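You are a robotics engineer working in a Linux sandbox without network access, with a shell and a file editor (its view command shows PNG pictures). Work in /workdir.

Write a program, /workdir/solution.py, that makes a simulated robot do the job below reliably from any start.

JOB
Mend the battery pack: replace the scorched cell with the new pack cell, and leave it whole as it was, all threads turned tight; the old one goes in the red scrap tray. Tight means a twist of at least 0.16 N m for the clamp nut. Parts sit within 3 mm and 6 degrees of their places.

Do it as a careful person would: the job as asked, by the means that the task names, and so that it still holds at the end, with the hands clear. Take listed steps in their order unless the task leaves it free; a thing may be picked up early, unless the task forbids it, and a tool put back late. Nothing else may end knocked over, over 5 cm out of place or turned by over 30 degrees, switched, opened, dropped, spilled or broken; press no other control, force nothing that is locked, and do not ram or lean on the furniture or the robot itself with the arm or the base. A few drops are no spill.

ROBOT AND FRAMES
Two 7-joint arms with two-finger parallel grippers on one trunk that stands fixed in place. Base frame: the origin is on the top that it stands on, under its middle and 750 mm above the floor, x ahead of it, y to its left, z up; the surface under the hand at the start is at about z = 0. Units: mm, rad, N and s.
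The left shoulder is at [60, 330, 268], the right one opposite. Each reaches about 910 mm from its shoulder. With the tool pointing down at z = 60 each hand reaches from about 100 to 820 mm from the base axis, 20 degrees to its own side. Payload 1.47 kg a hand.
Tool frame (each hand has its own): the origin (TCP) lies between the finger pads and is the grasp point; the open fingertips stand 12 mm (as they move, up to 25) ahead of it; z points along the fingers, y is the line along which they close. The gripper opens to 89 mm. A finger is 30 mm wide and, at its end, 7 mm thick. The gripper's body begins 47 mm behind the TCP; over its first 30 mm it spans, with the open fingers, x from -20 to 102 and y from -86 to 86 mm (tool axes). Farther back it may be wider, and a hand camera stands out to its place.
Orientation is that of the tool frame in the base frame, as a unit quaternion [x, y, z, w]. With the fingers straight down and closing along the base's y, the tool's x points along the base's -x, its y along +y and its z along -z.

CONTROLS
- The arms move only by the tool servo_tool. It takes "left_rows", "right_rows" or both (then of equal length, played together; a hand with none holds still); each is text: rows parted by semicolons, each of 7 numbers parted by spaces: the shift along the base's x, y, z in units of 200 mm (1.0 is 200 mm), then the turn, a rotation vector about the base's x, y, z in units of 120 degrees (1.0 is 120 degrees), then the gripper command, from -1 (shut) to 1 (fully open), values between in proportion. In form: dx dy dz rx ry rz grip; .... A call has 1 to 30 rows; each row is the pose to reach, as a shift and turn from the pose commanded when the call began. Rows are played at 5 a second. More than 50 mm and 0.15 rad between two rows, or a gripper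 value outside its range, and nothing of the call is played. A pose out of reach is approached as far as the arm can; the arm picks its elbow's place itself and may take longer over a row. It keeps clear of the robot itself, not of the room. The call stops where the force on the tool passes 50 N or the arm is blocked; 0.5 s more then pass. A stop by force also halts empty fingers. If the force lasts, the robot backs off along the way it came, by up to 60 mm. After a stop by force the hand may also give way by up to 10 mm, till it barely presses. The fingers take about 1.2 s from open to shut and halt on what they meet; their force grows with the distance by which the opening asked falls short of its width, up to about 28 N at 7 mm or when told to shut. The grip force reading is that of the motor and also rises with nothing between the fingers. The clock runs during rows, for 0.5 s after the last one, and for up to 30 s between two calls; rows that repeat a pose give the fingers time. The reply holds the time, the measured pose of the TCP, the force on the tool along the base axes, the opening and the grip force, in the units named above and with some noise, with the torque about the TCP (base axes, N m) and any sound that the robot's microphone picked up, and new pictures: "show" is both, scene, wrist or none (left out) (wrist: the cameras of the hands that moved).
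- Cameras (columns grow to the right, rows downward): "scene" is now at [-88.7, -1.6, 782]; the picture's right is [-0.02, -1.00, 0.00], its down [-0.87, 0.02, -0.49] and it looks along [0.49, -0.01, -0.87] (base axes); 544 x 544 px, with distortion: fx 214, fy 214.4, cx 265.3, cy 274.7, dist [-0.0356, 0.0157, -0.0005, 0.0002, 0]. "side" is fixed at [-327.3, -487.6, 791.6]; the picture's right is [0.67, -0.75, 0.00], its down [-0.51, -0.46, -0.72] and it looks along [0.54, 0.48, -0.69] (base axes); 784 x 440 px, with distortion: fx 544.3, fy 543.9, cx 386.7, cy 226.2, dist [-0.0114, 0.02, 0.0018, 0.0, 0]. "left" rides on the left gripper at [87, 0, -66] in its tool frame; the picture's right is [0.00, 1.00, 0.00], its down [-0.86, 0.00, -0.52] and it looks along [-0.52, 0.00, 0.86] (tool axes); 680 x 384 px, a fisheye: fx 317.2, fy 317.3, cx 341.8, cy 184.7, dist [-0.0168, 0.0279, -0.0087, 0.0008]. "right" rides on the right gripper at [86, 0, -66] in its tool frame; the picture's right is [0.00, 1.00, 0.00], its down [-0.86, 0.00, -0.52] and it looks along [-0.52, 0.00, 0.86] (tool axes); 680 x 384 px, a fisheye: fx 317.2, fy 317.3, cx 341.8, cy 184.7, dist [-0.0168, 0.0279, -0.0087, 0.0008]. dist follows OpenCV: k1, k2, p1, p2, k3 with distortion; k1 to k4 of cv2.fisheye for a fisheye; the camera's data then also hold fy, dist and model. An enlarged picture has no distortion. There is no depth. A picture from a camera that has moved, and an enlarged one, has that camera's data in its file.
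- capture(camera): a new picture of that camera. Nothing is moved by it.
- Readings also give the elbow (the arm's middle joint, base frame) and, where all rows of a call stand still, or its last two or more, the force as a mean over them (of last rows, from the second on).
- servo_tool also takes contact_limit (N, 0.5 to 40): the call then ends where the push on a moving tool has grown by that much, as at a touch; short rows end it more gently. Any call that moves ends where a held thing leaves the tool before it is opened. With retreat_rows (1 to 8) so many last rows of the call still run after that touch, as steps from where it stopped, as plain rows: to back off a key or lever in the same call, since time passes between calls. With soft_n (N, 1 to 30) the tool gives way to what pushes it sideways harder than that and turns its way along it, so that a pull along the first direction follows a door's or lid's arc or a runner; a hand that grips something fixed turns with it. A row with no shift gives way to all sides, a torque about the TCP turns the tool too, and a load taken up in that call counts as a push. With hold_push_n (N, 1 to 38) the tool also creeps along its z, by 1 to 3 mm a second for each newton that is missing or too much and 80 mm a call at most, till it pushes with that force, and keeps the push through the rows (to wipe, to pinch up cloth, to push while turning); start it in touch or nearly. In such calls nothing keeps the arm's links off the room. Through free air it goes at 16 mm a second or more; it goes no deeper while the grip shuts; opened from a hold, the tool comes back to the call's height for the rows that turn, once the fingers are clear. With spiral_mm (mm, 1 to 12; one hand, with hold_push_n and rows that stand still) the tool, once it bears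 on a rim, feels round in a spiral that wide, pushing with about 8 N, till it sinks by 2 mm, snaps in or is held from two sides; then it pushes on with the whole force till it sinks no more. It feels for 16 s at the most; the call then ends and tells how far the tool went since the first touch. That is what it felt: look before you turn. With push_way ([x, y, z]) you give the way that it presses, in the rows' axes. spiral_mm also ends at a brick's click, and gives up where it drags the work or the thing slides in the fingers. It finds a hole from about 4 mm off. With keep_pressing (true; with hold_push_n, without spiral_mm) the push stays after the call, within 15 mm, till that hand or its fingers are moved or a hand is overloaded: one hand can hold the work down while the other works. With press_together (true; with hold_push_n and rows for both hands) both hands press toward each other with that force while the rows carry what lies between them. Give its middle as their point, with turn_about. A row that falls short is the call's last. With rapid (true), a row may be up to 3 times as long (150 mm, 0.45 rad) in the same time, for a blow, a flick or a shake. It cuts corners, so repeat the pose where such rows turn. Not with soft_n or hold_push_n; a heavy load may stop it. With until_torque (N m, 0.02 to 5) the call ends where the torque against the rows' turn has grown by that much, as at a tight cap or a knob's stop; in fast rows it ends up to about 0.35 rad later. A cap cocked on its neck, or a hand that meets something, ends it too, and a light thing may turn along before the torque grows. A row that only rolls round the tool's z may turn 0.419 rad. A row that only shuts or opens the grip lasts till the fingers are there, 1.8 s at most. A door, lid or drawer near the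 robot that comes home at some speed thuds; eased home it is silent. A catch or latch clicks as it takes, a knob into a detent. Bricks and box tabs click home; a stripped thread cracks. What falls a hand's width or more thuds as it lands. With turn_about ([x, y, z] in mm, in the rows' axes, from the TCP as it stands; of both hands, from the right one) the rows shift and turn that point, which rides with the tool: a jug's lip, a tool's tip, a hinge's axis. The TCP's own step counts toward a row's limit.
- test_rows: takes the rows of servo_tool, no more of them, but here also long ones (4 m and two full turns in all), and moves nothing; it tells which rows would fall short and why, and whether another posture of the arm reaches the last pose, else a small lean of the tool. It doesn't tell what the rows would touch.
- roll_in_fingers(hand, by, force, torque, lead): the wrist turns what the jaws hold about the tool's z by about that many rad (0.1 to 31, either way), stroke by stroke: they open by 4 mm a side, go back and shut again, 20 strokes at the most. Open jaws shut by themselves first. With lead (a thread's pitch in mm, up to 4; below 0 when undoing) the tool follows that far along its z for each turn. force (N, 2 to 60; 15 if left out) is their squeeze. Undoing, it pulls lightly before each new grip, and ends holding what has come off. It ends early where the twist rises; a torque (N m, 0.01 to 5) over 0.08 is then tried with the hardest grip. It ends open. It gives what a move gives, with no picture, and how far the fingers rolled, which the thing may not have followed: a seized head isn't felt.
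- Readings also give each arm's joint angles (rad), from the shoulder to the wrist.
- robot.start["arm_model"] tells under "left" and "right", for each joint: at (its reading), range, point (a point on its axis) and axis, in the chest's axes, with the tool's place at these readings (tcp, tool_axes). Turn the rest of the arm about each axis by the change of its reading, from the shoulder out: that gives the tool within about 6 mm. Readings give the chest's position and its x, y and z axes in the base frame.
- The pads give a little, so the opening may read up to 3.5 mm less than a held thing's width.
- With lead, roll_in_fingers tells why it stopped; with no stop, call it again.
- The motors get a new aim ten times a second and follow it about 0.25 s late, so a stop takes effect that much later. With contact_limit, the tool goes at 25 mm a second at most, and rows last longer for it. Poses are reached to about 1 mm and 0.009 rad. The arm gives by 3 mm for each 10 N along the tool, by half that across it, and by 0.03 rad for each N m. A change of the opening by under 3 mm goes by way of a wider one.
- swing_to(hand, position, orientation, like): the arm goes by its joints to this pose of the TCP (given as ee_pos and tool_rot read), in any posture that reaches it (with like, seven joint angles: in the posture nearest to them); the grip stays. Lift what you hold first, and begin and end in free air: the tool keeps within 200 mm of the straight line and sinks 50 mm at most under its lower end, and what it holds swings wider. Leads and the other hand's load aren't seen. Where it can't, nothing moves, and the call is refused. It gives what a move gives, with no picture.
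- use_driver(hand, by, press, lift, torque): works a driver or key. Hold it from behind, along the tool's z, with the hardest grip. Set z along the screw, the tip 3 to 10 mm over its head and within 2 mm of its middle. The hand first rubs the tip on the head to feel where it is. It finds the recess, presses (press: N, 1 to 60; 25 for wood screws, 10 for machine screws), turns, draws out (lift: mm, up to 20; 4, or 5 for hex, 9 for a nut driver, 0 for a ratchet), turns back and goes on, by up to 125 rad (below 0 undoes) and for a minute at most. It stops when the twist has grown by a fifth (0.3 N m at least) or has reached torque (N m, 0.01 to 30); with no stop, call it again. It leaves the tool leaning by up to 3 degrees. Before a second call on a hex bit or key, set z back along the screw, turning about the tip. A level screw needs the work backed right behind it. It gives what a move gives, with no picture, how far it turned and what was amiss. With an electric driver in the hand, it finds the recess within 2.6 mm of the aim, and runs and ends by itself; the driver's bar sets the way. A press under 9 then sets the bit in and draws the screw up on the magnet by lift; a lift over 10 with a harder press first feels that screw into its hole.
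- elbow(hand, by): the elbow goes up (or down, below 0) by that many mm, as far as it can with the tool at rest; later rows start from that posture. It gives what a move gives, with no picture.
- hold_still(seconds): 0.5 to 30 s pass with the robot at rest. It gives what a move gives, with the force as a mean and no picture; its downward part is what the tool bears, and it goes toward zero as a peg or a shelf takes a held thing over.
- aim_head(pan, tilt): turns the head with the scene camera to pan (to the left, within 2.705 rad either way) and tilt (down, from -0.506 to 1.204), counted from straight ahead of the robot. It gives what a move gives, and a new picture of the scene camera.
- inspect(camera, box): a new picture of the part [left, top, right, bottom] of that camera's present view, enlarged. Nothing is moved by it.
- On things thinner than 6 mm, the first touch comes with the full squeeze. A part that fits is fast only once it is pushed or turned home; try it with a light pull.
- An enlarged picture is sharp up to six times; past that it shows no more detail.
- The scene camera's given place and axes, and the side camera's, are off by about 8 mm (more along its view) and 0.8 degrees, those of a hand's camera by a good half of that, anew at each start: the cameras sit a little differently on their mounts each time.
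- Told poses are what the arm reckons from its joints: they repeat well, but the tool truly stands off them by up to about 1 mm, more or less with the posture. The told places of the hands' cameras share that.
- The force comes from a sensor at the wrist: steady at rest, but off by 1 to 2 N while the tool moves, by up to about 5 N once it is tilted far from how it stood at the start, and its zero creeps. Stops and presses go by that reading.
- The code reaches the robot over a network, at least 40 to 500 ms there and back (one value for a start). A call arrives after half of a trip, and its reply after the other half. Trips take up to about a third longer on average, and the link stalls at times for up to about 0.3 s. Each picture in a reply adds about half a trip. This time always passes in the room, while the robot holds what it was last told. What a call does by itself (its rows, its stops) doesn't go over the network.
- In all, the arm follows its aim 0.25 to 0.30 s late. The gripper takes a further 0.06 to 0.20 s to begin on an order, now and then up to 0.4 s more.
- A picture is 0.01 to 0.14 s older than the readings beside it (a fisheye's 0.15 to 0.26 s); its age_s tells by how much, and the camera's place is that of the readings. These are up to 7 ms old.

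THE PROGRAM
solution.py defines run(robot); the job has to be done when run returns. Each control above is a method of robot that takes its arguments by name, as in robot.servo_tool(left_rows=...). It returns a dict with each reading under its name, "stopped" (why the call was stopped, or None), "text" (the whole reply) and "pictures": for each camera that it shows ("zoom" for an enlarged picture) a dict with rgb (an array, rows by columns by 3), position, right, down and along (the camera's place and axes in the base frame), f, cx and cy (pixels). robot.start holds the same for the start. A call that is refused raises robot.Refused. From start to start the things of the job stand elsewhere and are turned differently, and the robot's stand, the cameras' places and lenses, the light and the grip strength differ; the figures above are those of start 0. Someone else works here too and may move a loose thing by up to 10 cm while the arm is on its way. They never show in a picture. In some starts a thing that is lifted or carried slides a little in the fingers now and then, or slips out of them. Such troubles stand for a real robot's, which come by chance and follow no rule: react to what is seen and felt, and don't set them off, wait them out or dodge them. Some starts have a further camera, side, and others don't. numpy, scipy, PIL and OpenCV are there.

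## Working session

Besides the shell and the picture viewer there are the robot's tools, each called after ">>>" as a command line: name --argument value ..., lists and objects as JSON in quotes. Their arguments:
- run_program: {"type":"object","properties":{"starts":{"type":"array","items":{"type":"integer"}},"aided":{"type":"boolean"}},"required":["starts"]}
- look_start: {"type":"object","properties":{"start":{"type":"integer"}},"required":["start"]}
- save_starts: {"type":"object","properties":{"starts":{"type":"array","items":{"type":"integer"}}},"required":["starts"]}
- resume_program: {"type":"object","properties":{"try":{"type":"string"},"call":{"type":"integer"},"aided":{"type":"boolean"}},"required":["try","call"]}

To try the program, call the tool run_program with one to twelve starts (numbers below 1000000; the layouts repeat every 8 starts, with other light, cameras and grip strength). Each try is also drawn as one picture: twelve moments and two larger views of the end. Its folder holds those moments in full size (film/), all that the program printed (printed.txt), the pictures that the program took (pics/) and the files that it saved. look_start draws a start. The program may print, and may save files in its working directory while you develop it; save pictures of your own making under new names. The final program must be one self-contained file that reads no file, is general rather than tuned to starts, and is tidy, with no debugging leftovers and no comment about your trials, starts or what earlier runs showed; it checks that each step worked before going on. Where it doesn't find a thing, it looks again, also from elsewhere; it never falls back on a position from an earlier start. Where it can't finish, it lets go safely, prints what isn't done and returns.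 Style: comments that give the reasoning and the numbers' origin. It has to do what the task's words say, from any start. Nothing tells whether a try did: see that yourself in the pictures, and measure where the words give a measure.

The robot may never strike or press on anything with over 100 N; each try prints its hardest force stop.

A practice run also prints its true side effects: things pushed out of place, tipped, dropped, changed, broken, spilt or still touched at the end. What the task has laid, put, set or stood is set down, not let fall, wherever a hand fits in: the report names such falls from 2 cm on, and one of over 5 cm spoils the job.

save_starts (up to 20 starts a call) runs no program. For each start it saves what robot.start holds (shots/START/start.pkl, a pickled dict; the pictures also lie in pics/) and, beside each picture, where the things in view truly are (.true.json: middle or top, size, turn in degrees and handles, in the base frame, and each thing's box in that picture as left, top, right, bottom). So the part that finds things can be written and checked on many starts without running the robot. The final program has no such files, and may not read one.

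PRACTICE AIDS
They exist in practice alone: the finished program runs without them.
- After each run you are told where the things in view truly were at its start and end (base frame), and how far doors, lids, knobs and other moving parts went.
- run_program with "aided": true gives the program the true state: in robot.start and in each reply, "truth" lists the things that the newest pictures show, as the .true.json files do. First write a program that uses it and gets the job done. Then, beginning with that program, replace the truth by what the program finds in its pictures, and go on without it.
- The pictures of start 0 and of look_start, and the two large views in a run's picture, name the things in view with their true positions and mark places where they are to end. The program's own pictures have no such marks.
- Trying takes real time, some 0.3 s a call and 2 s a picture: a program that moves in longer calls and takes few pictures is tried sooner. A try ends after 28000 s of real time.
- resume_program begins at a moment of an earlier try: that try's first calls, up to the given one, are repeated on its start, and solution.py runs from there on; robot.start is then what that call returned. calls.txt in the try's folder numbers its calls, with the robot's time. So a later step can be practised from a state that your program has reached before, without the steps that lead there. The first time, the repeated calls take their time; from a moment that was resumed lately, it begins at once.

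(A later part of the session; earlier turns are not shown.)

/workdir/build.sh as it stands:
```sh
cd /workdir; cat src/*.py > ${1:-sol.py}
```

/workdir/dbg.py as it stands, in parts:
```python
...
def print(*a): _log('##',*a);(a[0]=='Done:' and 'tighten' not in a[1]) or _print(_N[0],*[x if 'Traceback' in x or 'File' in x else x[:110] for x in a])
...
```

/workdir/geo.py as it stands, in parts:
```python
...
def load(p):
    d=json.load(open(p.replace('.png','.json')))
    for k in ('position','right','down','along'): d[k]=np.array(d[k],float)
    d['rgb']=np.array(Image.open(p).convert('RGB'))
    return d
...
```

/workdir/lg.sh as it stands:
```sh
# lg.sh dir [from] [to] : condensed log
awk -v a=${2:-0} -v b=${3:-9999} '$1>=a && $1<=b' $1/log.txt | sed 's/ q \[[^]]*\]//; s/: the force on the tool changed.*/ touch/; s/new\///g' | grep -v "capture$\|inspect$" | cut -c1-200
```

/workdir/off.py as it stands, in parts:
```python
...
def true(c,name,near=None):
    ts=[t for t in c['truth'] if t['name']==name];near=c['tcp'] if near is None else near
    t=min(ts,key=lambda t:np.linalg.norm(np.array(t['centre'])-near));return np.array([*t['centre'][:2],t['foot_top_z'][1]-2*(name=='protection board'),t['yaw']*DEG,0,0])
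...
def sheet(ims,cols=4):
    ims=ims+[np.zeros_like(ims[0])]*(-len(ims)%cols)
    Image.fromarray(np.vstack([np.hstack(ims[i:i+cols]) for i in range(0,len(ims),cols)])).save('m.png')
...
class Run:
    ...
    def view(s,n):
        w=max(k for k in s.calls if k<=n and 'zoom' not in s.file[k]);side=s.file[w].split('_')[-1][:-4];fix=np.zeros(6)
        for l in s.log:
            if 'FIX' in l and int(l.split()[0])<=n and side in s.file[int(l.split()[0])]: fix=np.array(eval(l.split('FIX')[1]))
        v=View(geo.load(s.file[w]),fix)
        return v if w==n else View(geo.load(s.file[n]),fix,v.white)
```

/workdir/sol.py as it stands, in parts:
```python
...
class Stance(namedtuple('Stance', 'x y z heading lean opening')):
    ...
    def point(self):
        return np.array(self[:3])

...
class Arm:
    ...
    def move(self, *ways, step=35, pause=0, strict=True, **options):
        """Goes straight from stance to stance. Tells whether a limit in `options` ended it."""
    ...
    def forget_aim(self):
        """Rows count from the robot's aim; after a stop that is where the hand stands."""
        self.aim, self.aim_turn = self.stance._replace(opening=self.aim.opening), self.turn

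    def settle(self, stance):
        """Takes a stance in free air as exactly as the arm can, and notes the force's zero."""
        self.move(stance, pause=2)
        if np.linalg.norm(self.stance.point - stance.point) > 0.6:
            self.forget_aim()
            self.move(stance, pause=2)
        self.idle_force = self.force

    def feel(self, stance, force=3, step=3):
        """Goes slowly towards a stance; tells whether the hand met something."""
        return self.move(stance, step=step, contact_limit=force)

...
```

```bash
cd /workdir && sed -n 298,310p src/e_job.py; bash lg.sh runs/020_start24 160 240
```

```text
        self.arm.grasp(thing)
        self.arm.move(self.arm.aim.raised(lift), step=8, pause=1)

    def measure_hold(self):
        """Looks how the load sits in the fingers now."""
        arm, thing = self.arm, self.arm.load
        expected = arm.load_pose()
        view = arm.zoom(arm.look(), thing, expected)
        slides = [(0, 0)] + [(x, z) for x in (-6, 0, 6) for z in (0, 6) if x or z]
        guesses = [expected + [*arm.turn.apply([x, 0, z]), 0, 0, 0] for x, z in slides]
        spread = np.array([5, 5, 5, 0 if thing.round else 0.02, 0 if thing in self.nuts else 0.1, 0])
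        pose, quality = best_fit(view, thing.rims, guesses, spread)
        # A tilt as small as the error of the fit is none.
160 t409 take_off/park/set_down r [ 258.8 -473.4 50.5] f [ 0.1 -0.5 -0.7] tq 0.01 w 26.0  
161 t412 take_off/park/set_down/feel r [ 258.3 -473.1 25.9] f [ 0.1 -0.8 -0.4] tq 0.01 w 26.0 stopped in row 14 (right hand) touch
162 t414 take_off/park/set_down/release/set_opening r [ 259.2 -473.2 26. ] f [ 0.2 -0.7 -0.1] tq 0.0 w 34.0  
163 t415 take_off/park/set_down r [ 259.1 -473.5 56.1] f [ 0.3 -0.8 -0.3] tq 0.01 w 34.0  
164 t417 take_off/locate/lookouts/travel r [ 258.4 -473.1 98.3] f [ 0.1 -0.5 0.1] tq 0.0 w 46.0  
165 t417 SIGHT pressure pad [ 259.1 -472.9 8. 0.1 0. ] 0.87 0.87 0.86 0.89 ERR [0.1 1.1 0. ] 0.1 tilt 0
165 t417 ## Done: taking off the pressure pad
165 t417 ROUTE [ 258. -473. 160. 0. 0.] [ 221. -275. 160. 48. 0.] [123. 43. 171. 96. 0.]
166 t423 take_off/see_pack/locate/lookouts/travel r [124.5 43. 171.3] f [ 0.3 -0.3 -0.2] tq 0.01 w 38.0  
167 t423 SIGHT bus bar [123.8 42.6 81. 96.5 0. ] 0.92 0.92 0.92 0.85 ERR [-0.2 -1.4 0. ] -0.5 tilt 0
168 t425 take_off/take/reach_down/travel r [124.2 42.1 126. ] f [ 0.5 -0.4 -0.8] tq 0.0 w 25.6  
169 t426 take_off/take/reach_down/settle r [124.3 42.2 126.1] f [ 0.5 -0.5 -0.5] tq 0.0 w 25.6  
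170 t428 take_off/take/reach_down/settle r [124.4 42.2 126.1] f [ 0.4 -0.4 -0.2] tq 0.0 w 25.6  
171 t430 take_off/take/reach_down/feel r [124.3 42.9 101.3] f [ 0.3 -0.4 -0.3] tq 0.01 w 25.6  
172 t432 take_off/take/grasp/set_opening r [123.9 42.7 101.1] f [-0.9 -0.9 -0. ] tq 0.12 w 18.0  
173 t434 take_off/take r [123.8 42.5 156.2] f [ 0.1 -0.6 -1.9] tq 0.01 w 18.0  
173 t434 ROUTE [124. 43. 156. 96. 0.] [ 275. -306. 154. 93. 0.] [ 486. -534. 154. 90. 0.]
174 t441 take_off/park/set_down/travel r [ 485.9 -533.8 60.7] f [ 0.3 -0.8 -1.5] tq 0.01 w 18.0  
175 t441 HOLD bus bar [-1. 0.4 21.9] [-0.2 0. ] 0.94 0.92 0.92 0.92 0.92 0.61 0.94 ERR [-0.8 -0.7 -0.2] -0.5 tilt 0
176 t442 take_off/park/set_down r [ 485.9 -533. 52.3] f [ 0.3 -0.8 -1.6] tq 0.01 w 18.0  
177 t446 take_off/park/set_down/feel r [ 485.9 -533.9 27.9] f [ 0.7 -0.6 0. ] tq 0.03 w 18.0 stopped in row 15 (right hand) touch
178 t447 take_off/park/set_down/release/set_opening r [ 485.7 -532.9 27.6] f [ 0.3 -0.6 -0.5] tq 0.01 w 25.6  
179 t449 take_off/park/set_down r [ 485.6 -533.4 57.7] f [ 0.4 -0.8 -0.3] tq 0.0 w 25.6  
180 t451 take_off/locate/lookouts/travel r [ 486.2 -534.6 95.4] f [ 0.1 -0.5 -0.2] tq 0.01 w 37.6  
181 t451 SIGHT bus bar [ 485.6 -532.4 6. 90. 0. ] 0.99 0.99 0.99 0.97 ERR [-0.4 0.6 0. ] 0.0 tilt 0
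181 t451 ## Done: taking off the bus bar
181 t451 ROUTE [ 486. -535. 153. 90. 0.] [ 185. -186. 153. 93. 0.] [124. 43. 154. 96. 0.]
182 t457 find_scorched_cell/see_pack/locate/lookouts/travel r [123.6 43.8 153.7] f [ 0.1 0.1 -0.3] tq 0.01 w 54.4  
183 t457 SIGHT spacer [123.7 42.8 64. 96.3 0. ] 0.62 0.62 0.62 0.57 ERR [-0.3 -0.2 0. ] -0.7 tilt 0
183 t457 ## Done: finding the scorched cell
184 t460 scrap/see_pack/locate/lookouts/travel r [123.7 43.7 153.7] f [-0. -0.5 -0.1] tq 0.01 w 54.4  
185 t460 SIGHT spacer [123.5 42.9 64. 96.4 0. ] 0.59 0.59 0.58 0.54 ERR [-0.5 -0.1 0. ] -0.6 tilt 0
186 t463 scrap/take/reach_down/travel r [125.1 32.2 119.2] f [ 0.2 -0.3 -0.5] tq 0.01 w 25.6  
187 t464 scrap/take/reach_down/settle r [125.1 32.1 119.2] f [ 0.1 -0.1 -0.5] tq 0.01 w 25.6  
188 t465 scrap/take/reach_down/settle r [123.9 31.1 119.2] f [ 0.1 -0.2 -0.3] tq 0.0 w 25.6  
189 t468 scrap/take/reach_down/feel r [124.2 32.2 93.4] f [-0.1 -0.5 -0.3] tq 0.02 w 25.6  
190 t470 scrap/take/grasp/set_opening r [124.2 32.2 93.6] f [ 0.2 -0.4 -0.1] tq 0.0 w 18.4  
191 t472 scrap/take r [124.2 31.7 169. ] f [ 0. -0.4 -0.8] tq 0.01 w 18.4  
191 t472 ROUTE [125. 31. 212. 96. -20.] [ 193. -282. 212. 96. -10.] [ 200. -355. 212. 96. 0.]
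192 t477 scrap/locate/lookouts/travel r [ 199.8 -353.9 174.3] f [-0.1 -0.6 -0.5] tq 0.01 w 18.4  
194 t477 SIGHT red tray [ 199.1 -356.8 26. 105.3 0. ] 0.80 0.80 0.78 0.62 ERR [-0.9 0.2 0. ] 0.3 tilt None
195 t483 scrap/set_down/travel r [ 200.7 -356.2 122.3] f [ 0.2 -0.8 -0.7] tq -0.03 w 18.4  
197 t483 HOLD scorched cell [ 0.8 1. 18.1] [ 0. -23.4] 0.71 0.88 0.67 0.62 0.17 0.54 ERR [-3.9 0.9 1. ] 0.0 tilt 1
198 t485 scrap/set_down r [ 205.3 -357.5 110.8] f [ 0.1 -0.4 -0.8] tq -0.01 w 18.4  
199 t488 scrap/set_down/feel r [ 205.3 -357. 87.6] f [ 0. -0.3 0.1] tq -0.01 w 18.4 stopped in row 14 (right hand) touch
200 t490 scrap/set_down/release/set_opening r [ 205.3 -357. 87.5] f [ 0.3 -0.3 -0.6] tq 0.0 w 26.0  
201 t491 scrap/set_down r [ 205. -356.9 117.7] f [-0.3 -0.7 -0.7] tq -0.04 w 26.0  
201 t491 ## Done: putting the scorched cell in the red tray
201 t491 ROUTE [ 205. -357. 157. -11. -23.] [ 268. -344. 259. -5. -12.] [ 330. -330. 400. 0. 0.]
202 t495 install/pick_up/locate/lookouts/use/travel r [ 329.5 -329.7 399.8] f [ 0.1 -0.5 0.2] tq 0.01 w 60.0  
202 t495 ROUTE [330. 330. 400. 0. 0.] [227. 306. 277. -42. 0.] [124. 43. 163. -84. 0.]
203 t499 install/pick_up/locate/lookouts/use/see_pack/locate/lookouts/travel l [123.4 42.9 154.6] f [-0.2 -0.1 1. ] tq 0.0 w 54.4  
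204 t499 SIGHT spacer [122.9 43.9 64. 96.4 0. ] 0.67 0.67 0.67 0.61 ERR [-1.1 0.9 0. ] -0.6 tilt 0
204 t499 ROUTE [124. 43. 165. -84. 0.] [202. 178. 165. -84. 0.] [220. 314. 165. -84. 0.]
205 t503 install/pick_up/locate/lookouts/travel l [219.4 313. 165.2] f [-0.1 0.8 1. ] tq 0.0 w 38.4  
207 t503 SIGHT new cell [219.8 313.9 69. 0. 0. ] 0.81 0.81 0.83 0.79 ERR [-1.2 0.9 0. ] 0.0 tilt 0
208 t508 install/pick_up/travel l [219.5 313.4 117.1] f [-0.4 0.1 1.3] tq 0.01 w 32.4  
210 t508 SIGHT new cell [221.3 313.9 69. 0. 0. ] 0.88 0.88 0.88 0.85 ERR [0.3 0.9 0. ] 0.0 tilt 0
211 t510 install/pick_up/take/reach_down/travel l [220.8 313.3 107.3] f [0. 0. 1.1] tq 0.0 w 32.4  
212 t512 install/pick_up/take/reach_down/settle l [220.8 313.2 107.3] f [-0.2 0. 1.1] tq 0.01 w 32.4  
213 t513 install/pick_up/take/reach_down/settle l [222. 314.3 107.3] f [0.1 0. 1.2] tq 0.01 w 32.4  
214 t516 install/pick_up/take/reach_down/feel l [221.7 314.2 81.8] f [-0.4 0.1 1.2] tq 0.01 w 32.4  
215 t517 install/pick_up/take/grasp/set_opening l [221.7 314.1 81.9] f [-0.5 -0. 0.9] tq 0.01 w 18.4  
216 t519 install/pick_up/take l [221.2 314. 116.7] f [0.3 0. 0.5] tq 0.0 w 18.4  
216 t519 ROUTE [ 221. 314. 255. -165. 15.] [ 173. 173. 255. -124. 15.] [124. 31. 255. -84. 15.]
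217 t524 install/insert/bring_over/travel l [124.3 32. 172.7] f [-0.2 0.5 0.5] tq 0.01 w 18.4  
219 t524 HOLD new cell [-3.6 1.5 11.8] [ 0. 15.] 0.79 0.81 0.81 0.81 0.77 0.12 0.79 ERR [-2.3 1.2 0.4] 0.0 tilt 1
220 t526 install/insert/bring_over/settle l [125.7 31.3 162.4] f [ 0. -0.4 0.4] tq 0.01 w 18.4  
221 t530 install/insert/feel l [126.6 31. 141.5] f [ 0.1 -0.3 1.2] tq 0.0 w 18.4 stopped in row 14 (left hand) touch
222 t531 install/insert l [127. 30.5 141.4] f [-0.1 1.3 5.1] tq 0.01 w 18.4  
223 t533 install/insert/feel l [126.8 31. 141.4] f [0.4 0.2 1.5] tq 0.0 w 18.0 stopped in row 3 (left hand) touch
224 t534 install/insert l [125.9 31.3 136.1] f [0. 0.8 5.8] tq 0.01 w 18.0  
225 t540 install/insert/feel l [125.8 29.8 101.4] f [-0.1 0. 1.4] tq 0.01 w 18.0 stopped in row 22 (left hand) touch
226 t541 install/insert l [126. 29.3 101.2] f [-0.5 1.7 9.3] tq 0.0 w 18.0  
226 t541 ## the new cell does not go in
227 t544 back_off l [126.7 31.3 157.3] f [ 0.1 -0.2 0.9] tq 0.01 w 18.0  
227 t544 ## Giving up: there is no free place for the new cell
227 t544 ## Not done: fitting the new cell; fitting the bus bar; fitting the pressure pad; fitting the protection board; fitting the lid; screwing on the right nut; screwing on the left nut; tightenin
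228 t548 finish/back_off l [126.3 30.7 217.1] f [-0.1 0.3 1.1] tq 0.01 w 18.0  
229 t557 finish/feel l [126.3 30.1 128.3] f [0.1 0.1 0.7] tq 0.01 w 18.0  
230 t560 finish/feel l [126.5 30.5 101.3] f [0.1 0.2 1.6] tq 0.0 w 18.0 stopped in row 11 (left hand) touch
231 t561 finish/release/set_opening l [126.5 30.5 101.2] f [0.3 0.2 1.1] tq 0.0 w 26.0  
231 t561 ROUTE [126. 30. 184. -84. 15.] [258. 300. 251. -42. 8.] [330. 330. 400. 0. 0.]
232 t566 finish/travel l [329.4 329.8 400.3] f [0.1 0.2 1.7] tq 0.0 w 60.0  
```

```bash
cd /workdir && bash lg.sh runs/020_start27 178 200; echo; bash lg.sh runs/020_start29 195 300
```

```text
178 t437 find_scorched_cell/see_pack/locate/lookouts/travel r [106.6 -9.6 153.7] f [ 0. -0.3 -0.3] tq 0.0 w 54.2  
179 t437 SIGHT spacer [107.7 -10.3 64. 90.9 0. ] 0.57 0.57 0.58 0.49 ERR [-0.3 -0.3 0. ] -0.1 tilt 0
179 t437 ## Done: finding the scorched cell
180 t439 scrap/see_pack/locate/lookouts/travel r [107.6 -9.5 153.9] f [ 0.3 -0.3 -0.1] tq 0.0 w 54.2  
181 t439 SIGHT spacer [107.7 -10.1 64. 90.9 0. ] 0.57 0.57 0.59 0.54 ERR [-0.3 -0.1 0. ] -0.1 tilt 0
182 t442 scrap/take/reach_down/travel r [107.6 -21. 118.8] f [ 0.1 -0.5 0. ] tq -0.01 w 26.1  
183 t444 scrap/take/reach_down/settle r [107.5 -21.1 118.9] f [ 0. -0.6 -0.1] tq -0.01 w 26.1  
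184 t445 scrap/take/reach_down/settle r [107.9 -21.9 118.8] f [ 0. -0.6 0. ] tq 0.01 w 26.1  
185 t447 scrap/take/reach_down/feel r [108.1 -21.9 94.3] f [ 0.3 -0.7 0. ] tq -0.01 w 26.1  
186 t449 scrap/take/grasp/set_opening r [108. -22. 94.1] f [ 0.2 -0.7 -0.1] tq -0.01 w 18.3  
187 t452 scrap/take r [108.1 -22. 169.4] f [ 0.4 -0.7 -0.5] tq -0.02 w 18.3  
187 t452 ROUTE [108. -22. 213. 91. -20.] [ 186. -244. 213. 91. -10.] [ 205. -346. 213. 91. 0.]
188 t456 scrap/locate/lookouts/travel r [ 205.6 -345.4 173. ] f [ 0.2 -0.7 -0.7] tq -0.01 w 18.3  
190 t456 SIGHT red tray [ 204.4 -347.5 26. 115.9 0. ] 0.62 0.62 0.66 0.63 ERR [ 0.4 -0.5 0. ] -0.1 tilt None
191 t461 scrap/set_down/travel r [ 205.1 -347.4 122.9] f [ 0.7 -0.3 -1. ] tq -0.01 w 18.3  
193 t461 HOLD scorched cell [ 0.8 0.4 28.9] [ 0. -20.] 0.58 0.46 0.62 0.54 0.21 0.21 0.58 ERR [-8.1 0.2 -8.5] 0.0 tilt 0
194 t462 scrap/set_down r [ 214.2 -348.4 121.3] f [ 0.9 -0.3 -0.5] tq -0.01 w 18.3  
195 t466 scrap/set_down/feel r [ 213.7 -348.6 89.6] f [ 0.9 -0.5 -0.4] tq -0.02 w 18.3  
195 t466 ## the scorched cell did not come to stand where it should
196 t469 back_off r [ 214.2 -348.4 150. ] f [ 0.5 -0.8 -1.1] tq -0.02 w 18.3  
196 t469 ## Giving up: there is no free place for the scorched cell
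196 t469 ## Not done: putting the scorched cell in the red tray; fitting the new cell; fitting the bus bar; fitting the pressure pad; fitting the protection board; fitting the lid; screwing on the rig
197 t473 finish/back_off r [ 213.5 -348.1 209.5] f [ 0.5 -0.6 -1. ] tq -0.03 w 18.3  
198 t482 finish/feel r [ 214. -348.1 120.5] f [ 0.5 -0.5 -0.7] tq -0.02 w 18.3  
199 t485 finish/feel r [ 213.6 -347.9 88.4] f [ 0.3 -0.3 0.7] tq -0.01 w 18.3 stopped in row 13 (right hand) touch
200 t487 finish/release/set_opening r [ 213.7 -347.9 88.3] f [ 0.5 -0.4 -0.2] tq -0.01 w 26.1  
200 t487 ROUTE [ 214. -348. 157. -7. -21.] [ 272. -339. 244. -3. -10.] [ 330. -330. 400. 0. 0.]

196 t509 HOLD scorched cell [ 6. 0.3 15.4] [ 0. -20.] 0.96 0.62 0.96 0.50 0.21 0.25 0.96 ERR [ 1.4 -0.1 2. ] 0.0 tilt 0
197 t511 scrap/set_down r [ 224.4 -330.9 111.5] f [ 0.2 -0.3 -0.4] tq -0.01 w 18.5  
198 t515 scrap/set_down/feel r [ 224.8 -331. 88.2] f [0.3 0. 1.1] tq 0.01 w 18.5 stopped in row 14 (right hand) touch
199 t517 scrap/set_down/release/set_opening r [ 224.9 -331. 88.2] f [0.3 0. 0.1] tq 0.01 w 26.1  
200 t519 scrap/set_down r [ 224.1 -331.1 118.2] f [ 0.2 -0.1 0. ] tq -0.01 w 26.1  
200 t519 ## Done: putting the scorched cell in the red tray
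200 t519 ROUTE [ 225. -331. 157. -0. -20.] [ 277. -330. 259. -0. -10.] [ 330. -330. 400. 0. 0.]
201 t522 install/pick_up/locate/lookouts/use/travel r [ 329.2 -330.2 400. ] f [0.2 0.5 0. ] tq 0.0 w 60.1  
201 t522 ROUTE [330. 330. 400. 0. 0.] [266. 242. 277. -46. 0.] [141. 35. 206. -92. 0.]
202 t527 install/pick_up/locate/lookouts/use/see_pack/locate/lookouts/travel l [141.3 35.2 154.4] f [-0.4 -0.7 0.5] tq 0.0 w 53.5  
203 t527 SIGHT spacer [141.2 33.7 64. 88.2 0. ] 0.63 0.63 0.62 0.61 ERR [ 0.2 -1.3 0. ] 0.2 tilt 0
203 t527 ROUTE [141. 35. 161. -92. 0.] [213. 230. 161. -92. 0.] [225. 305. 161. -92. 0.]
204 t532 install/pick_up/locate/lookouts/travel l [224.7 305.3 161.8] f [-0.3 -0.2 0.2] tq 0.0 w 37.6  
206 t532 SIGHT new cell [225.2 306.1 69. 0. 0. ] 0.81 0.81 0.79 0.75 ERR [-0.8 0.1 0. ] 0.0 tilt 0
207 t537 install/pick_up/travel l [225.3 307. 117.3] f [-0.1 -0.2 0.2] tq -0.01 w 31.7  
209 t537 SIGHT new cell [226.2 306.2 69. 0. 0. ] 0.81 0.81 0.79 0.79 ERR [0.2 0.2 0. ] 0.0 tilt 0
210 t540 install/pick_up/take/reach_down/travel l [226.2 307. 107.4] f [-0.4 -0.3 0.1] tq 0.01 w 31.7  
211 t541 install/pick_up/take/reach_down/settle l [226.2 307. 107.5] f [-0.5 -0.5 0.3] tq 0.0 w 31.7  
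212 t543 install/pick_up/take/reach_down/settle l [226.3 306.2 106.5] f [-0.5 -0.8 0.2] tq -0.01 w 31.7  
213 t546 install/pick_up/take/reach_down/feel l [226.4 306.3 82.7] f [-0.5 -0.4 0.5] tq 0.0 w 31.7  
214 t547 install/pick_up/take/grasp/set_opening l [226.1 306.1 82.6] f [-0.5 -0.2 0.4] tq 0.01 w 18.5  
215 t550 install/pick_up/take l [226.8 305.8 117.3] f [-0.5 -0.2 -0.4] tq 0.0 w 18.5  
215 t550 ROUTE [ 226. 306. 207. -150. 15.] [ 184. 163. 207. -121. 15.] [141. 21. 207. -92. 15.]
216 t554 install/insert/bring_over/travel l [140.4 20.8 173.7] f [-0.4 -0.7 -0.7] tq 0.01 w 18.5  
218 t554 HOLD new cell [-2.1 -0.3 11.7] [ 0. 15.] 0.94 0.83 0.81 0.83 0.94 0.12 0.94 ERR [-0.3 -1.1 1.9] 0.0 tilt 1
219 t556 install/insert/bring_over/settle l [140.7 22.1 161.7] f [-0.4 -0.8 -1. ] tq 0.01 w 18.5  
220 t563 install/insert/feel l [140.8 21.7 102. ] f [-0.2 -0.8 -0.3] tq 0.02 w 18.5  
221 t565 install/insert/feel l [141. 21.4 94.5] f [-0.2 -0.9 -1. ] tq 0.0 w 18.5  
222 t566 install/insert/release/set_opening l [141.1 21.4 94.3] f [-0.4 -0.8 -0.5] tq 0.02 w 26.1  
223 t568 install/insert l [140.9 21.9 124.1] f [-0.4 -1.1 -0.5] tq 0.01 w 26.1  
224 t570 install/insert/touch/travel l [140.8 20.1 117.8] f [-0.5 -0.6 0.4] tq -0.01 w 26.1  
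225 t572 install/insert/touch/set_opening l [140.7 20.1 117.8] f [-0.1 -0.9 0.5] tq 0.0 w 0.0  
226 t574 install/insert/touch/settle l [140.9 20.8 113.2] f [-0.5 -0.8 0.3] tq 0.0 w 0.0  
227 t578 install/insert/touch/feel l [141.5 20.4 99.9] f [-0.9 -0.5 0.7] tq 0.01 w 0.0 stopped in row 17 (left hand) touch
228 t579 install/insert/touch l [140. 20.7 118.2] f [-0.3 -0.9 0.5] tq 0.0 w 0.0  
228 t579 TOUCH new cell 74.9
229 t581 install/see_pack/locate/lookouts/travel l [140.6 34.3 154.3] f [-0.6 -0.4 0.5] tq -0.01 w 54.1  
230 t581 SIGHT spacer [140.9 33.6 64. 88.4 0. ] 0.75 0.75 0.76 0.69 ERR [-0.1 -1.4 0. ] 0.4 tilt 0
230 t581 ## Done: fitting the new cell
230 t581 ROUTE [141. 34. 206. -92. 0.] [266. 242. 277. -46. 0.] [330. 330. 400. 0. 0.]
231 t587 install/pick_up/locate/lookouts/use/travel l [329.3 330.1 399.4] f [-0.7 -0.2 0.4] tq -0.01 w 60.1  
231 t587 ROUTE [ 330. -330. 400. 0. 0.] [ 205. -268. 277. 44. 0.] [141. 34. 166. 88. 0.]
232 t592 install/pick_up/locate/lookouts/use/see_pack/locate/lookouts/travel r [140.2 32.8 154.8] f [ 0. 0.3 -0.4] tq 0.0 w 54.1  
233 t592 SIGHT spacer [141.3 34.8 64. 88.2 0. ] 0.74 0.74 0.74 0.65 ERR [ 0.3 -0.2 0. ] 0.2 tilt 0
233 t592 ROUTE [141. 34. 163. 88. 0.] [ 218. -286. 163. 89. 0.] [ 414. -366. 163. 90. 0.]
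234 t598 install/pick_up/locate/lookouts/travel r [ 413.5 -366.4 96.2] f [ 0.1 0.6 -0.1] tq 0.0 w 38.0  
235 t598 SIGHT bus bar [ 414.3 -366.3 6. 89.9 0. ] 0.92 0.92 0.92 0.90 ERR [ 0.3 -0.3 0. ] -0.1 tilt 0
236 t600 install/pick_up/travel r [ 413.9 -366.4 61.1] f [ 0.4 0.4 -0.6] tq -0.01 w 32.0  
237 t600 SIGHT bus bar [ 414.3 -366.6 6. 89.8 0. ] 0.97 0.97 0.97 0.94 ERR [ 0.3 -0.6 0. ] -0.2 tilt 0
238 t603 install/pick_up/take/reach_down/travel r [ 413.5 -366.6 51.6] f [ 0.3 0.7 -0.3] tq 0.0 w 32.0  
239 t605 install/pick_up/take/reach_down/settle r [ 413.6 -366.6 51.7] f [ 0.3 0.8 -0.4] tq 0.0 w 32.0  
240 t606 install/pick_up/take/reach_down/settle r [ 414. -366.7 51.2] f [ 0.1 0.5 -0.3] tq 0.0 w 32.0  
241 t609 install/pick_up/take/reach_down/feel r [ 414.2 -366.9 26.4] f [ 0.1 0.4 -0.4] tq 0.0 w 32.0  
242 t610 install/pick_up/take/grasp/set_opening r [ 414.1 -366.9 26.4] f [-0. 0.5 -0.1] tq 0.0 w 18.2  
243 t613 install/pick_up/take r [ 414.5 -366.8 61.2] f [ 0. 0.5 -1.8] tq -0.01 w 18.2  
243 t613 ROUTE [ 414. -367. 163. 90. 0.] [ 218. -286. 163. 89. 0.] [141. 34. 163. 88. 0.]
244 t618 install/insert/bring_over/travel r [141.1 33.9 160.4] f [ 0.1 0.2 -1.4] tq 0.01 w 18.2  
245 t618 HOLD bus bar [-0. 0.3 20.8] [-0.2 0. ] 0.84 0.83 0.85 0.84 0.84 0.60 0.88 ERR [ 0.4 -1.1 -0.4] -0.1 tilt 0
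246 t620 install/insert/bring_over/settle r [140.9 34.4 150.3] f [ 0.3 0.7 -1.9] tq 0.0 w 18.2  
247 t622 install/insert/bring_over/settle r [140.8 34.2 151.2] f [ 0.1 0.5 -1.9] tq 0.0 w 18.2  
248 t628 install/insert/feel r [141. 34.3 101.2] f [ 0. 0.3 -0.6] tq -0.01 w 18.2 stopped in row 27 (right hand) touch
249 t630 install/insert/release/set_opening r [140.9 34.3 101.1] f [ 0.1 0.2 -0.4] tq 0.01 w 25.7  
250 t631 install/insert r [141.2 35. 131.5] f [ 0.2 0.4 -0.2] tq -0.02 w 25.7  
251 t633 install/see_pack/locate/lookouts/travel r [141. 35.2 171.6] f [ 0.1 -0. -0.2] tq 0.0 w 37.6  
252 t633 SIGHT bus bar [141.1 35.5 81. 88.3 0. ] 0.90 0.90 0.91 0.93 ERR [0.1 0.5 0. ] 0.3 tilt 0
252 t633 ## Done: fitting the bus bar
252 t633 ROUTE [141. 35. 171. 88. 0.] [ 266. -310. 153. 89. 0.] [ 510. -535. 153. 90. 0.]
253 t640 install/pick_up/locate/lookouts/travel r [ 509.6 -533.7 97.7] f [ 0.2 0.2 -0.2] tq 0.0 w 45.5  
254 t640 SIGHT pressure pad [ 509.9 -534.6 8. 89.9 0. ] 0.98 0.98 0.96 0.98 ERR [0.9 0.4 0. ] -0.1 tilt 0
255 t643 install/pick_up/travel r [ 510.1 -534.1 64.3] f [-0.2 0. 0.2] tq -0.03 w 39.6  
256 t643 SIGHT pressure pad [ 510.1 -534.8 8. 89.9 0. ] 0.99 0.99 1.00 0.98 ERR [1.1 0.2 0. ] -0.1 tilt 0
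257 t646 install/pick_up/take/reach_down/travel r [ 510.1 -534. 54.6] f [-0.2 -0.2 0.1] tq -0.01 w 39.6  
258 t648 install/pick_up/take/reach_down/settle r [ 510.1 -534. 54.6] f [-0.3 -0.3 0.2] tq -0.01 w 39.6  
259 t649 install/pick_up/take/reach_down/settle r [ 509.9 -534.9 54.6] f [-0.5 0.1 0.2] tq -0.02 w 39.6  
260 t652 install/pick_up/take/reach_down/feel r [ 510.3 -534.9 29. ] f [-0.4 0. 0.1] tq -0.01 w 39.6  
261 t654 install/pick_up/take/grasp/set_opening r [ 510.2 -534.9 29. ] f [-0.5 -0.1 0.4] tq -0.01 w 26.1  
262 t656 install/pick_up/take r [ 510. -534.8 64.5] f [-0.3 -0.1 0.1] tq -0.02 w 26.1  
262 t656 ROUTE [ 510. -535. 165. 90. 15.] [ 296. -370. 165. 89. 15.] [141. 35. 165. 88. 15.]
263 t662 install/insert/bring_over/travel r [141.3 35. 162.5] f [-0.4 -0.4 -0.5] tq -0.02 w 26.1  
264 t662 HOLD pressure pad [-5. 0.3 19.3] [-0. 15.] 0.71 0.71 0.73 0.79 0.72 0.48 0.74 ERR [0.6 0. 0.6] -0.3 tilt 0
265 t664 install/insert/bring_over/settle r [140.2 34.8 152. ] f [-0.1 -0.2 -0.3] tq -0.01 w 26.1  
266 t666 install/insert/bring_over/settle r [141.3 35.2 152.1] f [-0.2 -0.2 -0.2] tq -0.01 w 26.1  
267 t668 install/insert/feel r [141.7 34.8 145.4] f [-0.3 -0.3 -0.2] tq -0.01 w 26.1 stopped in row 5 (right hand) touch
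268 t669 install/insert r [141.4 35. 144.9] f [-2.5 -6.2 6.7] tq 0.03 w 26.1  
269 t671 install/insert/feel r [141.1 35.2 139.1] f [-1.2 -1.6 -0.2] tq 0.0 w 26.1 stopped in row 4 (right hand) touch
270 t673 install/insert r [141.1 35.1 131.2] f [-0.3 -1.8 0.6] tq -0.01 w 26.1  
271 t676 install/insert/feel r [141. 35.3 110. ] f [-0.6 -0.5 0.4] tq -0.01 w 26.1 stopped in row 13 (right hand) touch
272 t678 install/insert/release/set_opening r [141. 35.3 109.9] f [-0.5 -0.2 0. ] tq -0.01 w 34.0  
273 t680 install/insert r [141.1 35.3 140.2] f [-0.4 -0.4 0.2] tq -0.02 w 34.0  
274 t682 install/see_pack/locate/lookouts/travel r [141.2 36.5 178.9] f [ 0.2 -0.5 -0.4] tq 0.0 w 45.9  
275 t682 SIGHT pressure pad [141.3 36. 89. 88.3 0. ] 0.91 0.91 0.92 0.89 ERR [0.3 1. 0. ] 0.3 tilt 0
275 t682 ## Done: fitting the pressure pad
275 t682 ROUTE [141. 35. 179. 88. 0.] [ 230. -249. 153. 89. 0.] [ 438. -533. 153. 90. 0.]
276 t688 install/pick_up/locate/lookouts/travel r [ 438.3 -532.3 97.6] f [ 0.6 -0.1 -0.4] tq 0.0 w 54.1  
277 t688 SIGHT protection board [ 438.3 -533.2 8. 89.7 0. ] 0.73 0.73 0.69 0.77 ERR [ 0.3 -0.2 -3. ] -0.3 tilt 0
278 t691 install/pick_up/travel r [ 438.7 -532.5 64.2] f [-0.1 -0.2 0.1] tq -0.01 w 47.9  
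279 t691 SIGHT protection board [ 438.2 -533.1 8. 89.7 0. ] 0.80 0.80 0.76 0.70 ERR [ 0.2 -0.1 -3. ] -0.3 tilt 0
280 t694 install/pick_up/take/reach_down/travel r [ 438.1 -532.6 54.2] f [-0.2 -0.3 0.2] tq -0.01 w 47.9  
281 t696 install/pick_up/take/reach_down/settle r [ 438.2 -532.6 54.3] f [-0.4 -0.2 0.2] tq -0.01 w 47.9  
282 t698 install/pick_up/take/reach_down/feel r [ 438.1 -532.4 29.3] f [-0.2 -0.1 0.3] tq -0.01 w 47.9  
283 t700 install/pick_up/take/grasp/set_opening r [ 438.2 -532.6 29.4] f [-0.1 -0.2 0.4] tq 0.0 w 34.0  
284 t702 install/pick_up/take r [ 438.2 -532.6 64.2] f [-0.1 -0.4 -0.5] tq -0.01 w 34.0  
284 t702 ROUTE [ 438. -533. 167. 90. 15.] [ 290. -368. 167. 89. 15.] [141. 36. 167. 88. 15.]
285 t708 install/insert/bring_over/travel r [141.4 36.8 163.5] f [-0.2 -0.5 -0.3] tq -0.01 w 34.0  
286 t708 HOLD protection board [-11.7 0.1 21.1] [-0.6 11.8] 0.53 0.55 0.51 0.52 0.51 0.34 ERR [-0.6 -5.9 -4.9] -0.8 tilt 0
287 t710 install/insert/bring_over/settle r [141.2 43.4 154.9] f [ 0.1 0.1 -0.4] tq 0.01 w 34.0  
288 t713 install/insert/feel r [142.3 43.5 147.1] f [-0.4 0.1 0.8] tq -0.02 w 34.0 stopped in row 7 (right hand) touch
289 t715 install/insert r [141.4 44.3 147.1] f [-0.6 -0.3 4.8] tq -0.01 w 34.0  
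290 t716 install/insert/feel r [141.4 43.3 147.2] f [-0.4 0.2 0.6] tq 0.0 w 34.0 stopped in row 3 (right hand) touch
291 t718 install/insert r [142.3 44.1 147. ] f [-1.5 -1.4 7.5] tq 0.02 w 34.0  
292 t720 install/insert/feel r [142.5 43.9 147. ] f [0.2 0. 0.6] tq -0.02 w 34.0 stopped in row 4 (right hand) touch
293 t721 install/insert r [142.3 44. 147. ] f [ 0. -1.9 10.2] tq 0.01 w 34.0  
293 t721 ## the protection board does not go in
294 t724 back_off r [141.5 43. 202.2] f [-0.1 -0.1 -0.6] tq -0.01 w 34.0  
294 t724 ## Giving up: there is no free place for the protection board
294 t724 ## Not done: fitting the protection board; fitting the lid; screwing on the right nut; screwing on the left nut; tightening the nuts
295 t728 finish/back_off r [141.8 43.5 262.5] f [ 0.1 -0.4 -0.5] tq 0.0 w 34.0  
296 t737 finish/feel r [141.8 43.3 173.2] f [-0.1 -0.4 -0.1] tq 0.0 w 34.0  
297 t740 finish/feel r [142.3 43.7 147.4] f [ 0. -0.5 1.1] tq -0.01 w 34.0 stopped in row 11 (right hand) touch
298 t742 finish/release/set_opening r [142.1 43. 147.5] f [-0.3 -0.3 -0.2] tq -0.01 w 41.9  
298 t742 ROUTE [142. 44. 177. 89. 12.] [ 236. -263. 274. 44. 6.] [ 330. -330. 400. 0. 0.]
299 t747 finish/travel r [ 329.1 -330.4 399.9] f [ 0.5 0. -0.2] tq 0.0 w 60.1  
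```

```bash
cd /workdir && ls runs/020_start24 runs/020_start24/pics | head -80; cat off.py; python3 - <<'E'
import json,glob
f=sorted(glob.glob('shots/0/pics/*scene*.true.json'))[0]
for t in json.load(open(f)): print(str(t)[:260])
E
```

```text
runs/020_start24:
calls.txt
film
film.png
log.txt
pics
printed.txt
solution.py

runs/020_start24/pics:
000_left.json
000_left.png
000_right.json
000_right.png
000_scene.json
000_scene.png
000_side.json
000_side.png
006_scene.json
006_scene.png
009_left.json
009_left.png
010_zoom.json
010_zoom.png
012_left.json
012_left.png
015_left.json
015_left.png
017_left.json
017_left.png
020_left.json
020_left.png
022_left.json
022_left.png
023_zoom.json
023_zoom.png
026_left.json
026_left.png
027_zoom.json
027_zoom.png
031_right.json
031_right.png
032_zoom.json
032_zoom.png
034_right.json
034_right.png
037_right.json
037_right.png
039_right.json
039_right.png
042_right.json
042_right.png
044_right.json
044_right.png
045_zoom.json
045_zoom.png
048_right.json
048_right.png
049_zoom.json
049_zoom.png
050_zoom.json
050_zoom.png
054_right.json
054_right.png
094_right.json
094_right.png
095_zoom.json
095_zoom.png
102_right.json
102_right.png
103_zoom.json
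103_zoom.png
105_right.json
105_right.png
139_right.json
139_right.png
140_zoom.json
140_zoom.png
147_right.json
147_right.png
import glob,sys,time,json,numpy as np,cv2
from PIL import Image
import geo
from sol import *
np.set_printoptions(precision=2,suppress=True,linewidth=200)
def pics(s,tag): return [geo.load(f) for f in sorted(glob.glob(f'runs/016_start{s}/v???_{tag}.png'))]
def true(c,name,near=None):
    ts=[t for t in c['truth'] if t['name']==name];near=c['tcp'] if near is None else near
    t=min(ts,key=lambda t:np.linalg.norm(np.array(t['centre'])-near));return np.array([*t['centre'][:2],t['foot_top_z'][1]-2*(name=='protection board'),t['yaw']*DEG,0,0])
def diff(p,t): return np.r_[p[:3]-t[:3],wrap(p[3]-t[3],np.pi)/DEG,p[4:]/DEG]
def draw(v,rims,pose,size=400):
    o=Outline(rims);l,e,n=o.match(v,pose,1.5);u=v.project(turn_of(pose).apply(l)+pose[:3]);a=v.project(turn_of(pose).apply(np.vstack([o.points,l]))+pose[:3])
    c=(a.min(0)+a.max(0))/2;k=size/(np.ptp(a,axis=0).max()+24)
    M=np.array([[k,0,size/2-k*c[0]],[0,k,size/2-k*c[1]]]);im=cv2.warpAffine((np.clip(v.rgb/1.3,0,1)**0.7*255).astype(np.uint8),M,(size,size),flags=cv2.INTER_CUBIC)
    for p in u: cv2.circle(im,tuple(np.round(M@[*p,1]).astype(int)),1,(255,0,255),-1)
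    for p in e: cv2.circle(im,tuple(np.round(M@[*p,1]).astype(int)),1,(0,255,0),-1)
    return im
def sheet(ims,cols=4):
    ims=ims+[np.zeros_like(ims[0])]*(-len(ims)%cols)
    Image.fromarray(np.vstack([np.hstack(ims[i:i+cols]) for i in range(0,len(ims),cols)])).save('m.png')
import re
class Run:
    def __init__(s,d):
        s.d=d;s.log=open(d+'/log.txt').read().split('\n');files=[f for f in sorted(glob.glob(d+'/pics/*.png'),key=lambda f:int(f.split('/')[-1].split('_')[0])) if '/000_' not in f]
        s.calls=[int(l.split()[0]) for l in s.log if l.endswith(('capture','inspect','aim_head'))];s.file=dict(zip(s.calls,files))
    def view(s,n):
        w=max(k for k in s.calls if k<=n and 'zoom' not in s.file[k]);side=s.file[w].split('_')[-1][:-4];fix=np.zeros(6)
        for l in s.log:
            if 'FIX' in l and int(l.split()[0])<=n and side in s.file[int(l.split()[0])]: fix=np.array(eval(l.split('FIX')[1]))
        v=View(geo.load(s.file[w]),fix)
        return v if w==n else View(geo.load(s.file[n]),fix,v.white)
time_s
things
```

```bash
cd /workdir && python3 - <<'E'
import json,glob
seen=set()
for f in sorted(glob.glob('shots/0/pics/*.true.json')):
  for t in json.load(open(f))['things']:
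    if t['name'] not in seen: seen.add(t['name']);print({k:v for k,v in t.items() if k!='box'})
from off import *
ims=[]
for d,n in (('24',219),('27',193),('29',286),('29',264),('24',197),('29',196)):
    r=Run('runs/020_start'+d);v=r.view(n);im=(np.clip(v.rgb/1.3,0,1)**0.7*255).astype(np.uint8)
    h,w=im.shape[:2]
    if w>h: im=im[:,(w-h)//2:(w+h)//2]
    ims.append(cv2.resize(im,(500,500),interpolation=cv2.INTER_CUBIC))
sheet(ims,3)
E
```

```text
{'name': 'battery pack base', 'centre': [125.0, 43.0, 59.0], 'size': [170.0, 90.0, 118.0], 'yaw': -83.0, 'tilt': 0, 'foot_top_z': [0.0, 118.0]}
{'name': 'pack cell', 'centre': [121.0, 81.0, 42.0], 'size': [18.0, 18.0, 65.0], 'yaw': -83.0, 'tilt': 0, 'foot_top_z': [10.0, 75.0]}
{'name': 'cell spacer', 'centre': [125.0, 43.0, 60.0], 'size': [146.0, 34.0, 8.0], 'yaw': -83.0, 'tilt': 0, 'foot_top_z': [56.0, 64.0]}
{'name': 'copper bus bar', 'centre': [125.0, 43.0, 78.0], 'size': [146.0, 18.0, 6.0], 'yaw': -83.0, 'tilt': 0, 'foot_top_z': [75.0, 81.0]}
{'name': 'pressure pad', 'centre': [125.0, 43.0, 85.0], 'size': [146.0, 26.0, 8.0], 'yaw': -83.0, 'tilt': 0, 'foot_top_z': [81.0, 89.0]}
{'name': 'protection board', 'centre': [125.0, 43.0, 94.0], 'size': [146.0, 34.0, 11.0], 'yaw': -83.0, 'tilt': 0, 'foot_top_z': [89.0, 100.0]}
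{'name': 'pack lid', 'centre': [125.0, 43.0, 102.0], 'size': [150.0, 40.0, 10.0], 'yaw': -83.0, 'tilt': 0, 'foot_top_z': [97.0, 107.0]}
{'name': 'clamp nut', 'centre': [118.0, 106.0, 114.0], 'size': [26.0, 26.0, 15.0], 'yaw': -83.0, 'tilt': 0, 'foot_top_z': [107.0, 122.0]}
{'name': 'scorched cell', 'centre': [127.0, 30.0, 42.0], 'size': [18.0, 18.0, 65.0], 'yaw': -83.0, 'tilt': 0, 'foot_top_z': [10.0, 75.0]}
{'name': 'red scrap tray', 'top': [200.0, -357.0, 4.0], 'size': [122.0, 68.0], 'yaw': -75.0}
{'name': 'dust blower', 'centre': [328.0, 335.0, 56.0], 'size': [47.0, 47.0, 112.0], 'yaw': -85.0, 'tilt': 0, 'foot_top_z': [0.0, 112.0]}
{'name': 'leaflet', 'centre': [319.0, 2.0, 133.0], 'size': [420.0, 193.0, 265.0], 'yaw': -90.0, 'tilt': 0, 'foot_top_z': [0.0, 265.0]}
```

View /workdir/m.png

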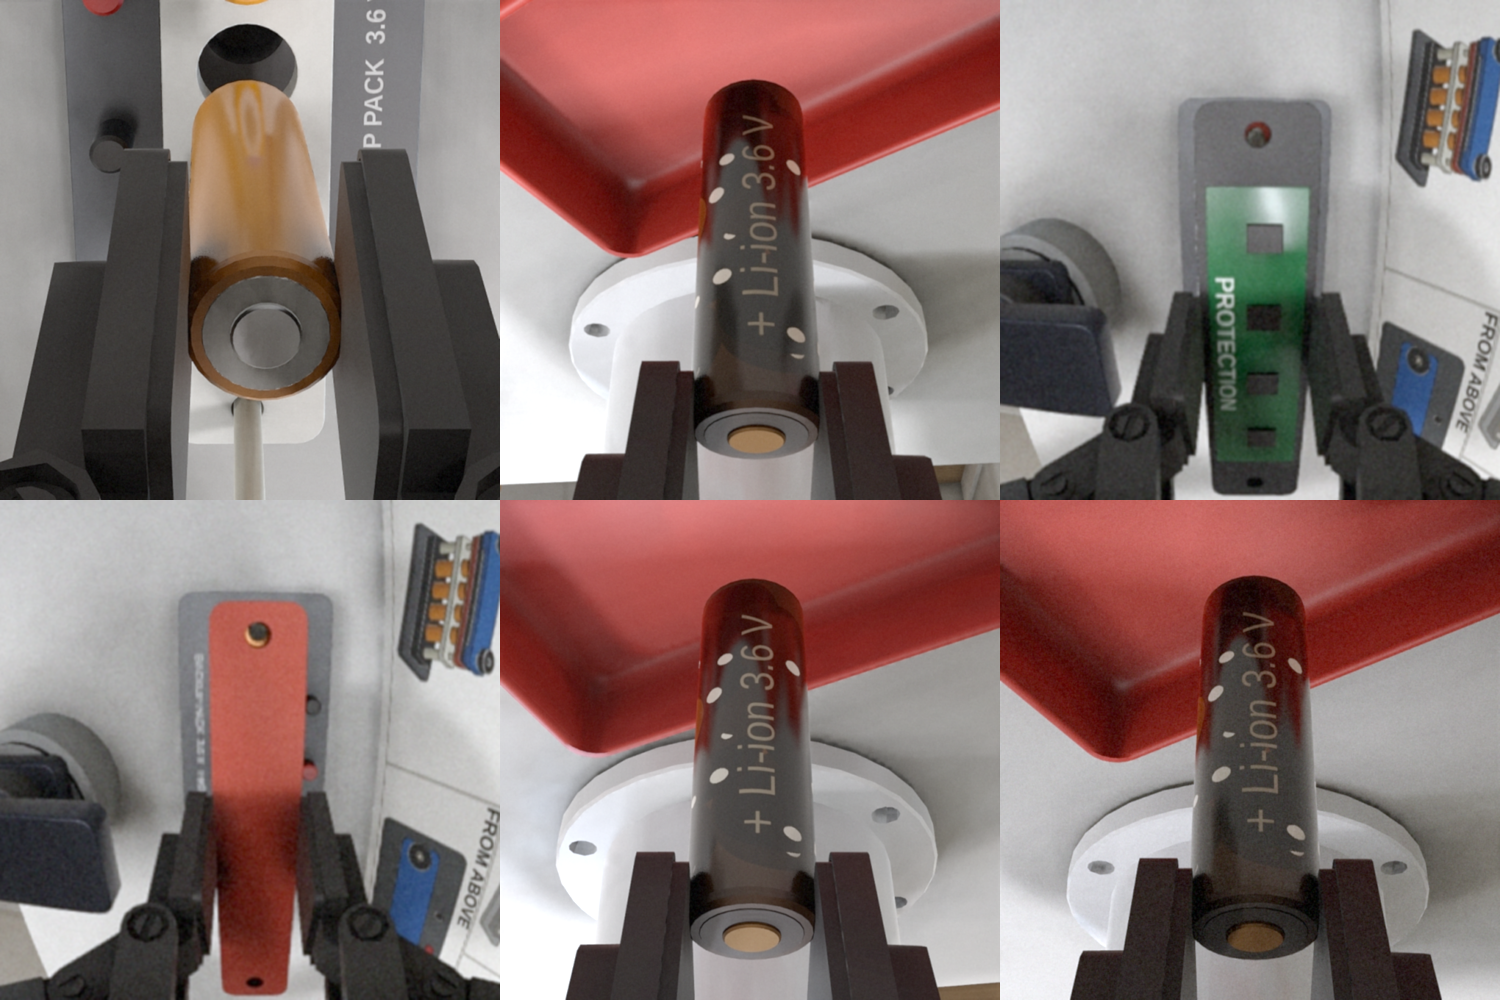

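```bash
cd /workdir && grep -n "^ *2\(19\|20\|21\)\b" runs/020_start24/calls.txt | cut -c1-200; cat > x1.py <<'E'

def run(robot):
    np.set_printoptions(precision=1,suppress=True,linewidth=220)
    arm=Arm(robot,'left');arm.aim=arm.aim._replace(opening=0)
    old=robot.servo_tool;txt=[]
    class R:
        def servo_tool(s,**k):
            r=old(**k);txt[:]=[r['stopped'],r['time'],r['left_force'],[l for l in r['text'].split('\n') if not l.startswith(('left','right','chest','head','time','stopped'))]];return r
    arm.robot=R()
    top=arm.aim._replace(z=152);centre=np.array([125.5,30.5])
    def spiral(): arm.move(arm.aim,pause=2,strict=False,hold_push_n=6,spiral_mm=3,push_way=[0,0,-1]);arm.forget_aim()
    def wiggle():
        for r in (0.8,1.6,2.4):
            a=arm.aim;z=arm.stance.z
            arm.move(*[a._replace(x=a.x+r*np.cos(t),y=a.y+r*np.sin(t)) for t in np.arange(0,6.3,np.pi/5)],a,strict=False,hold_push_n=3,push_way=[0,0,-1]);arm.forget_aim()
            if arm.stance.z<z-2.5: break
        txt.append(r)
    for name,f in (('wiggle',wiggle),('spiral',spiral)):
      for d in ((1.5,0),(0,1.5),(-1.5,0),(0,-1.5),(2,2)):
        arm.settle(top._replace(x=centre[0]+d[0],y=centre[1]+d[1]));print('--',name,d)
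        for k in range(4):
            hit=arm.feel(arm.aim._replace(z=95),3,step=2);print(' feel',hit,arm.stance.point)
            if not hit or arm.stance.z<97: break
            f();print('  ',arm.stance.point,str(txt)[:230])
        centre=arm.stance.point[:2]
        arm.move(arm.aim._replace(z=152),step=8,strict=False)
        r=robot.capture(camera='left');print([(t['name'][:6],t['centre'],t['yaw'],t['tilt']) for t in r['truth'] if t['name']=='cell spacer' or (t['name']=='pack cell' and t['centre'][2]>60)])
E
bash build.sh; cat sol.py x1.py > solution.py
```

```text
219:219 524.8 s inspect
220:220 526.4 s servo_tool
221:221 529.9 s servo_tool
```

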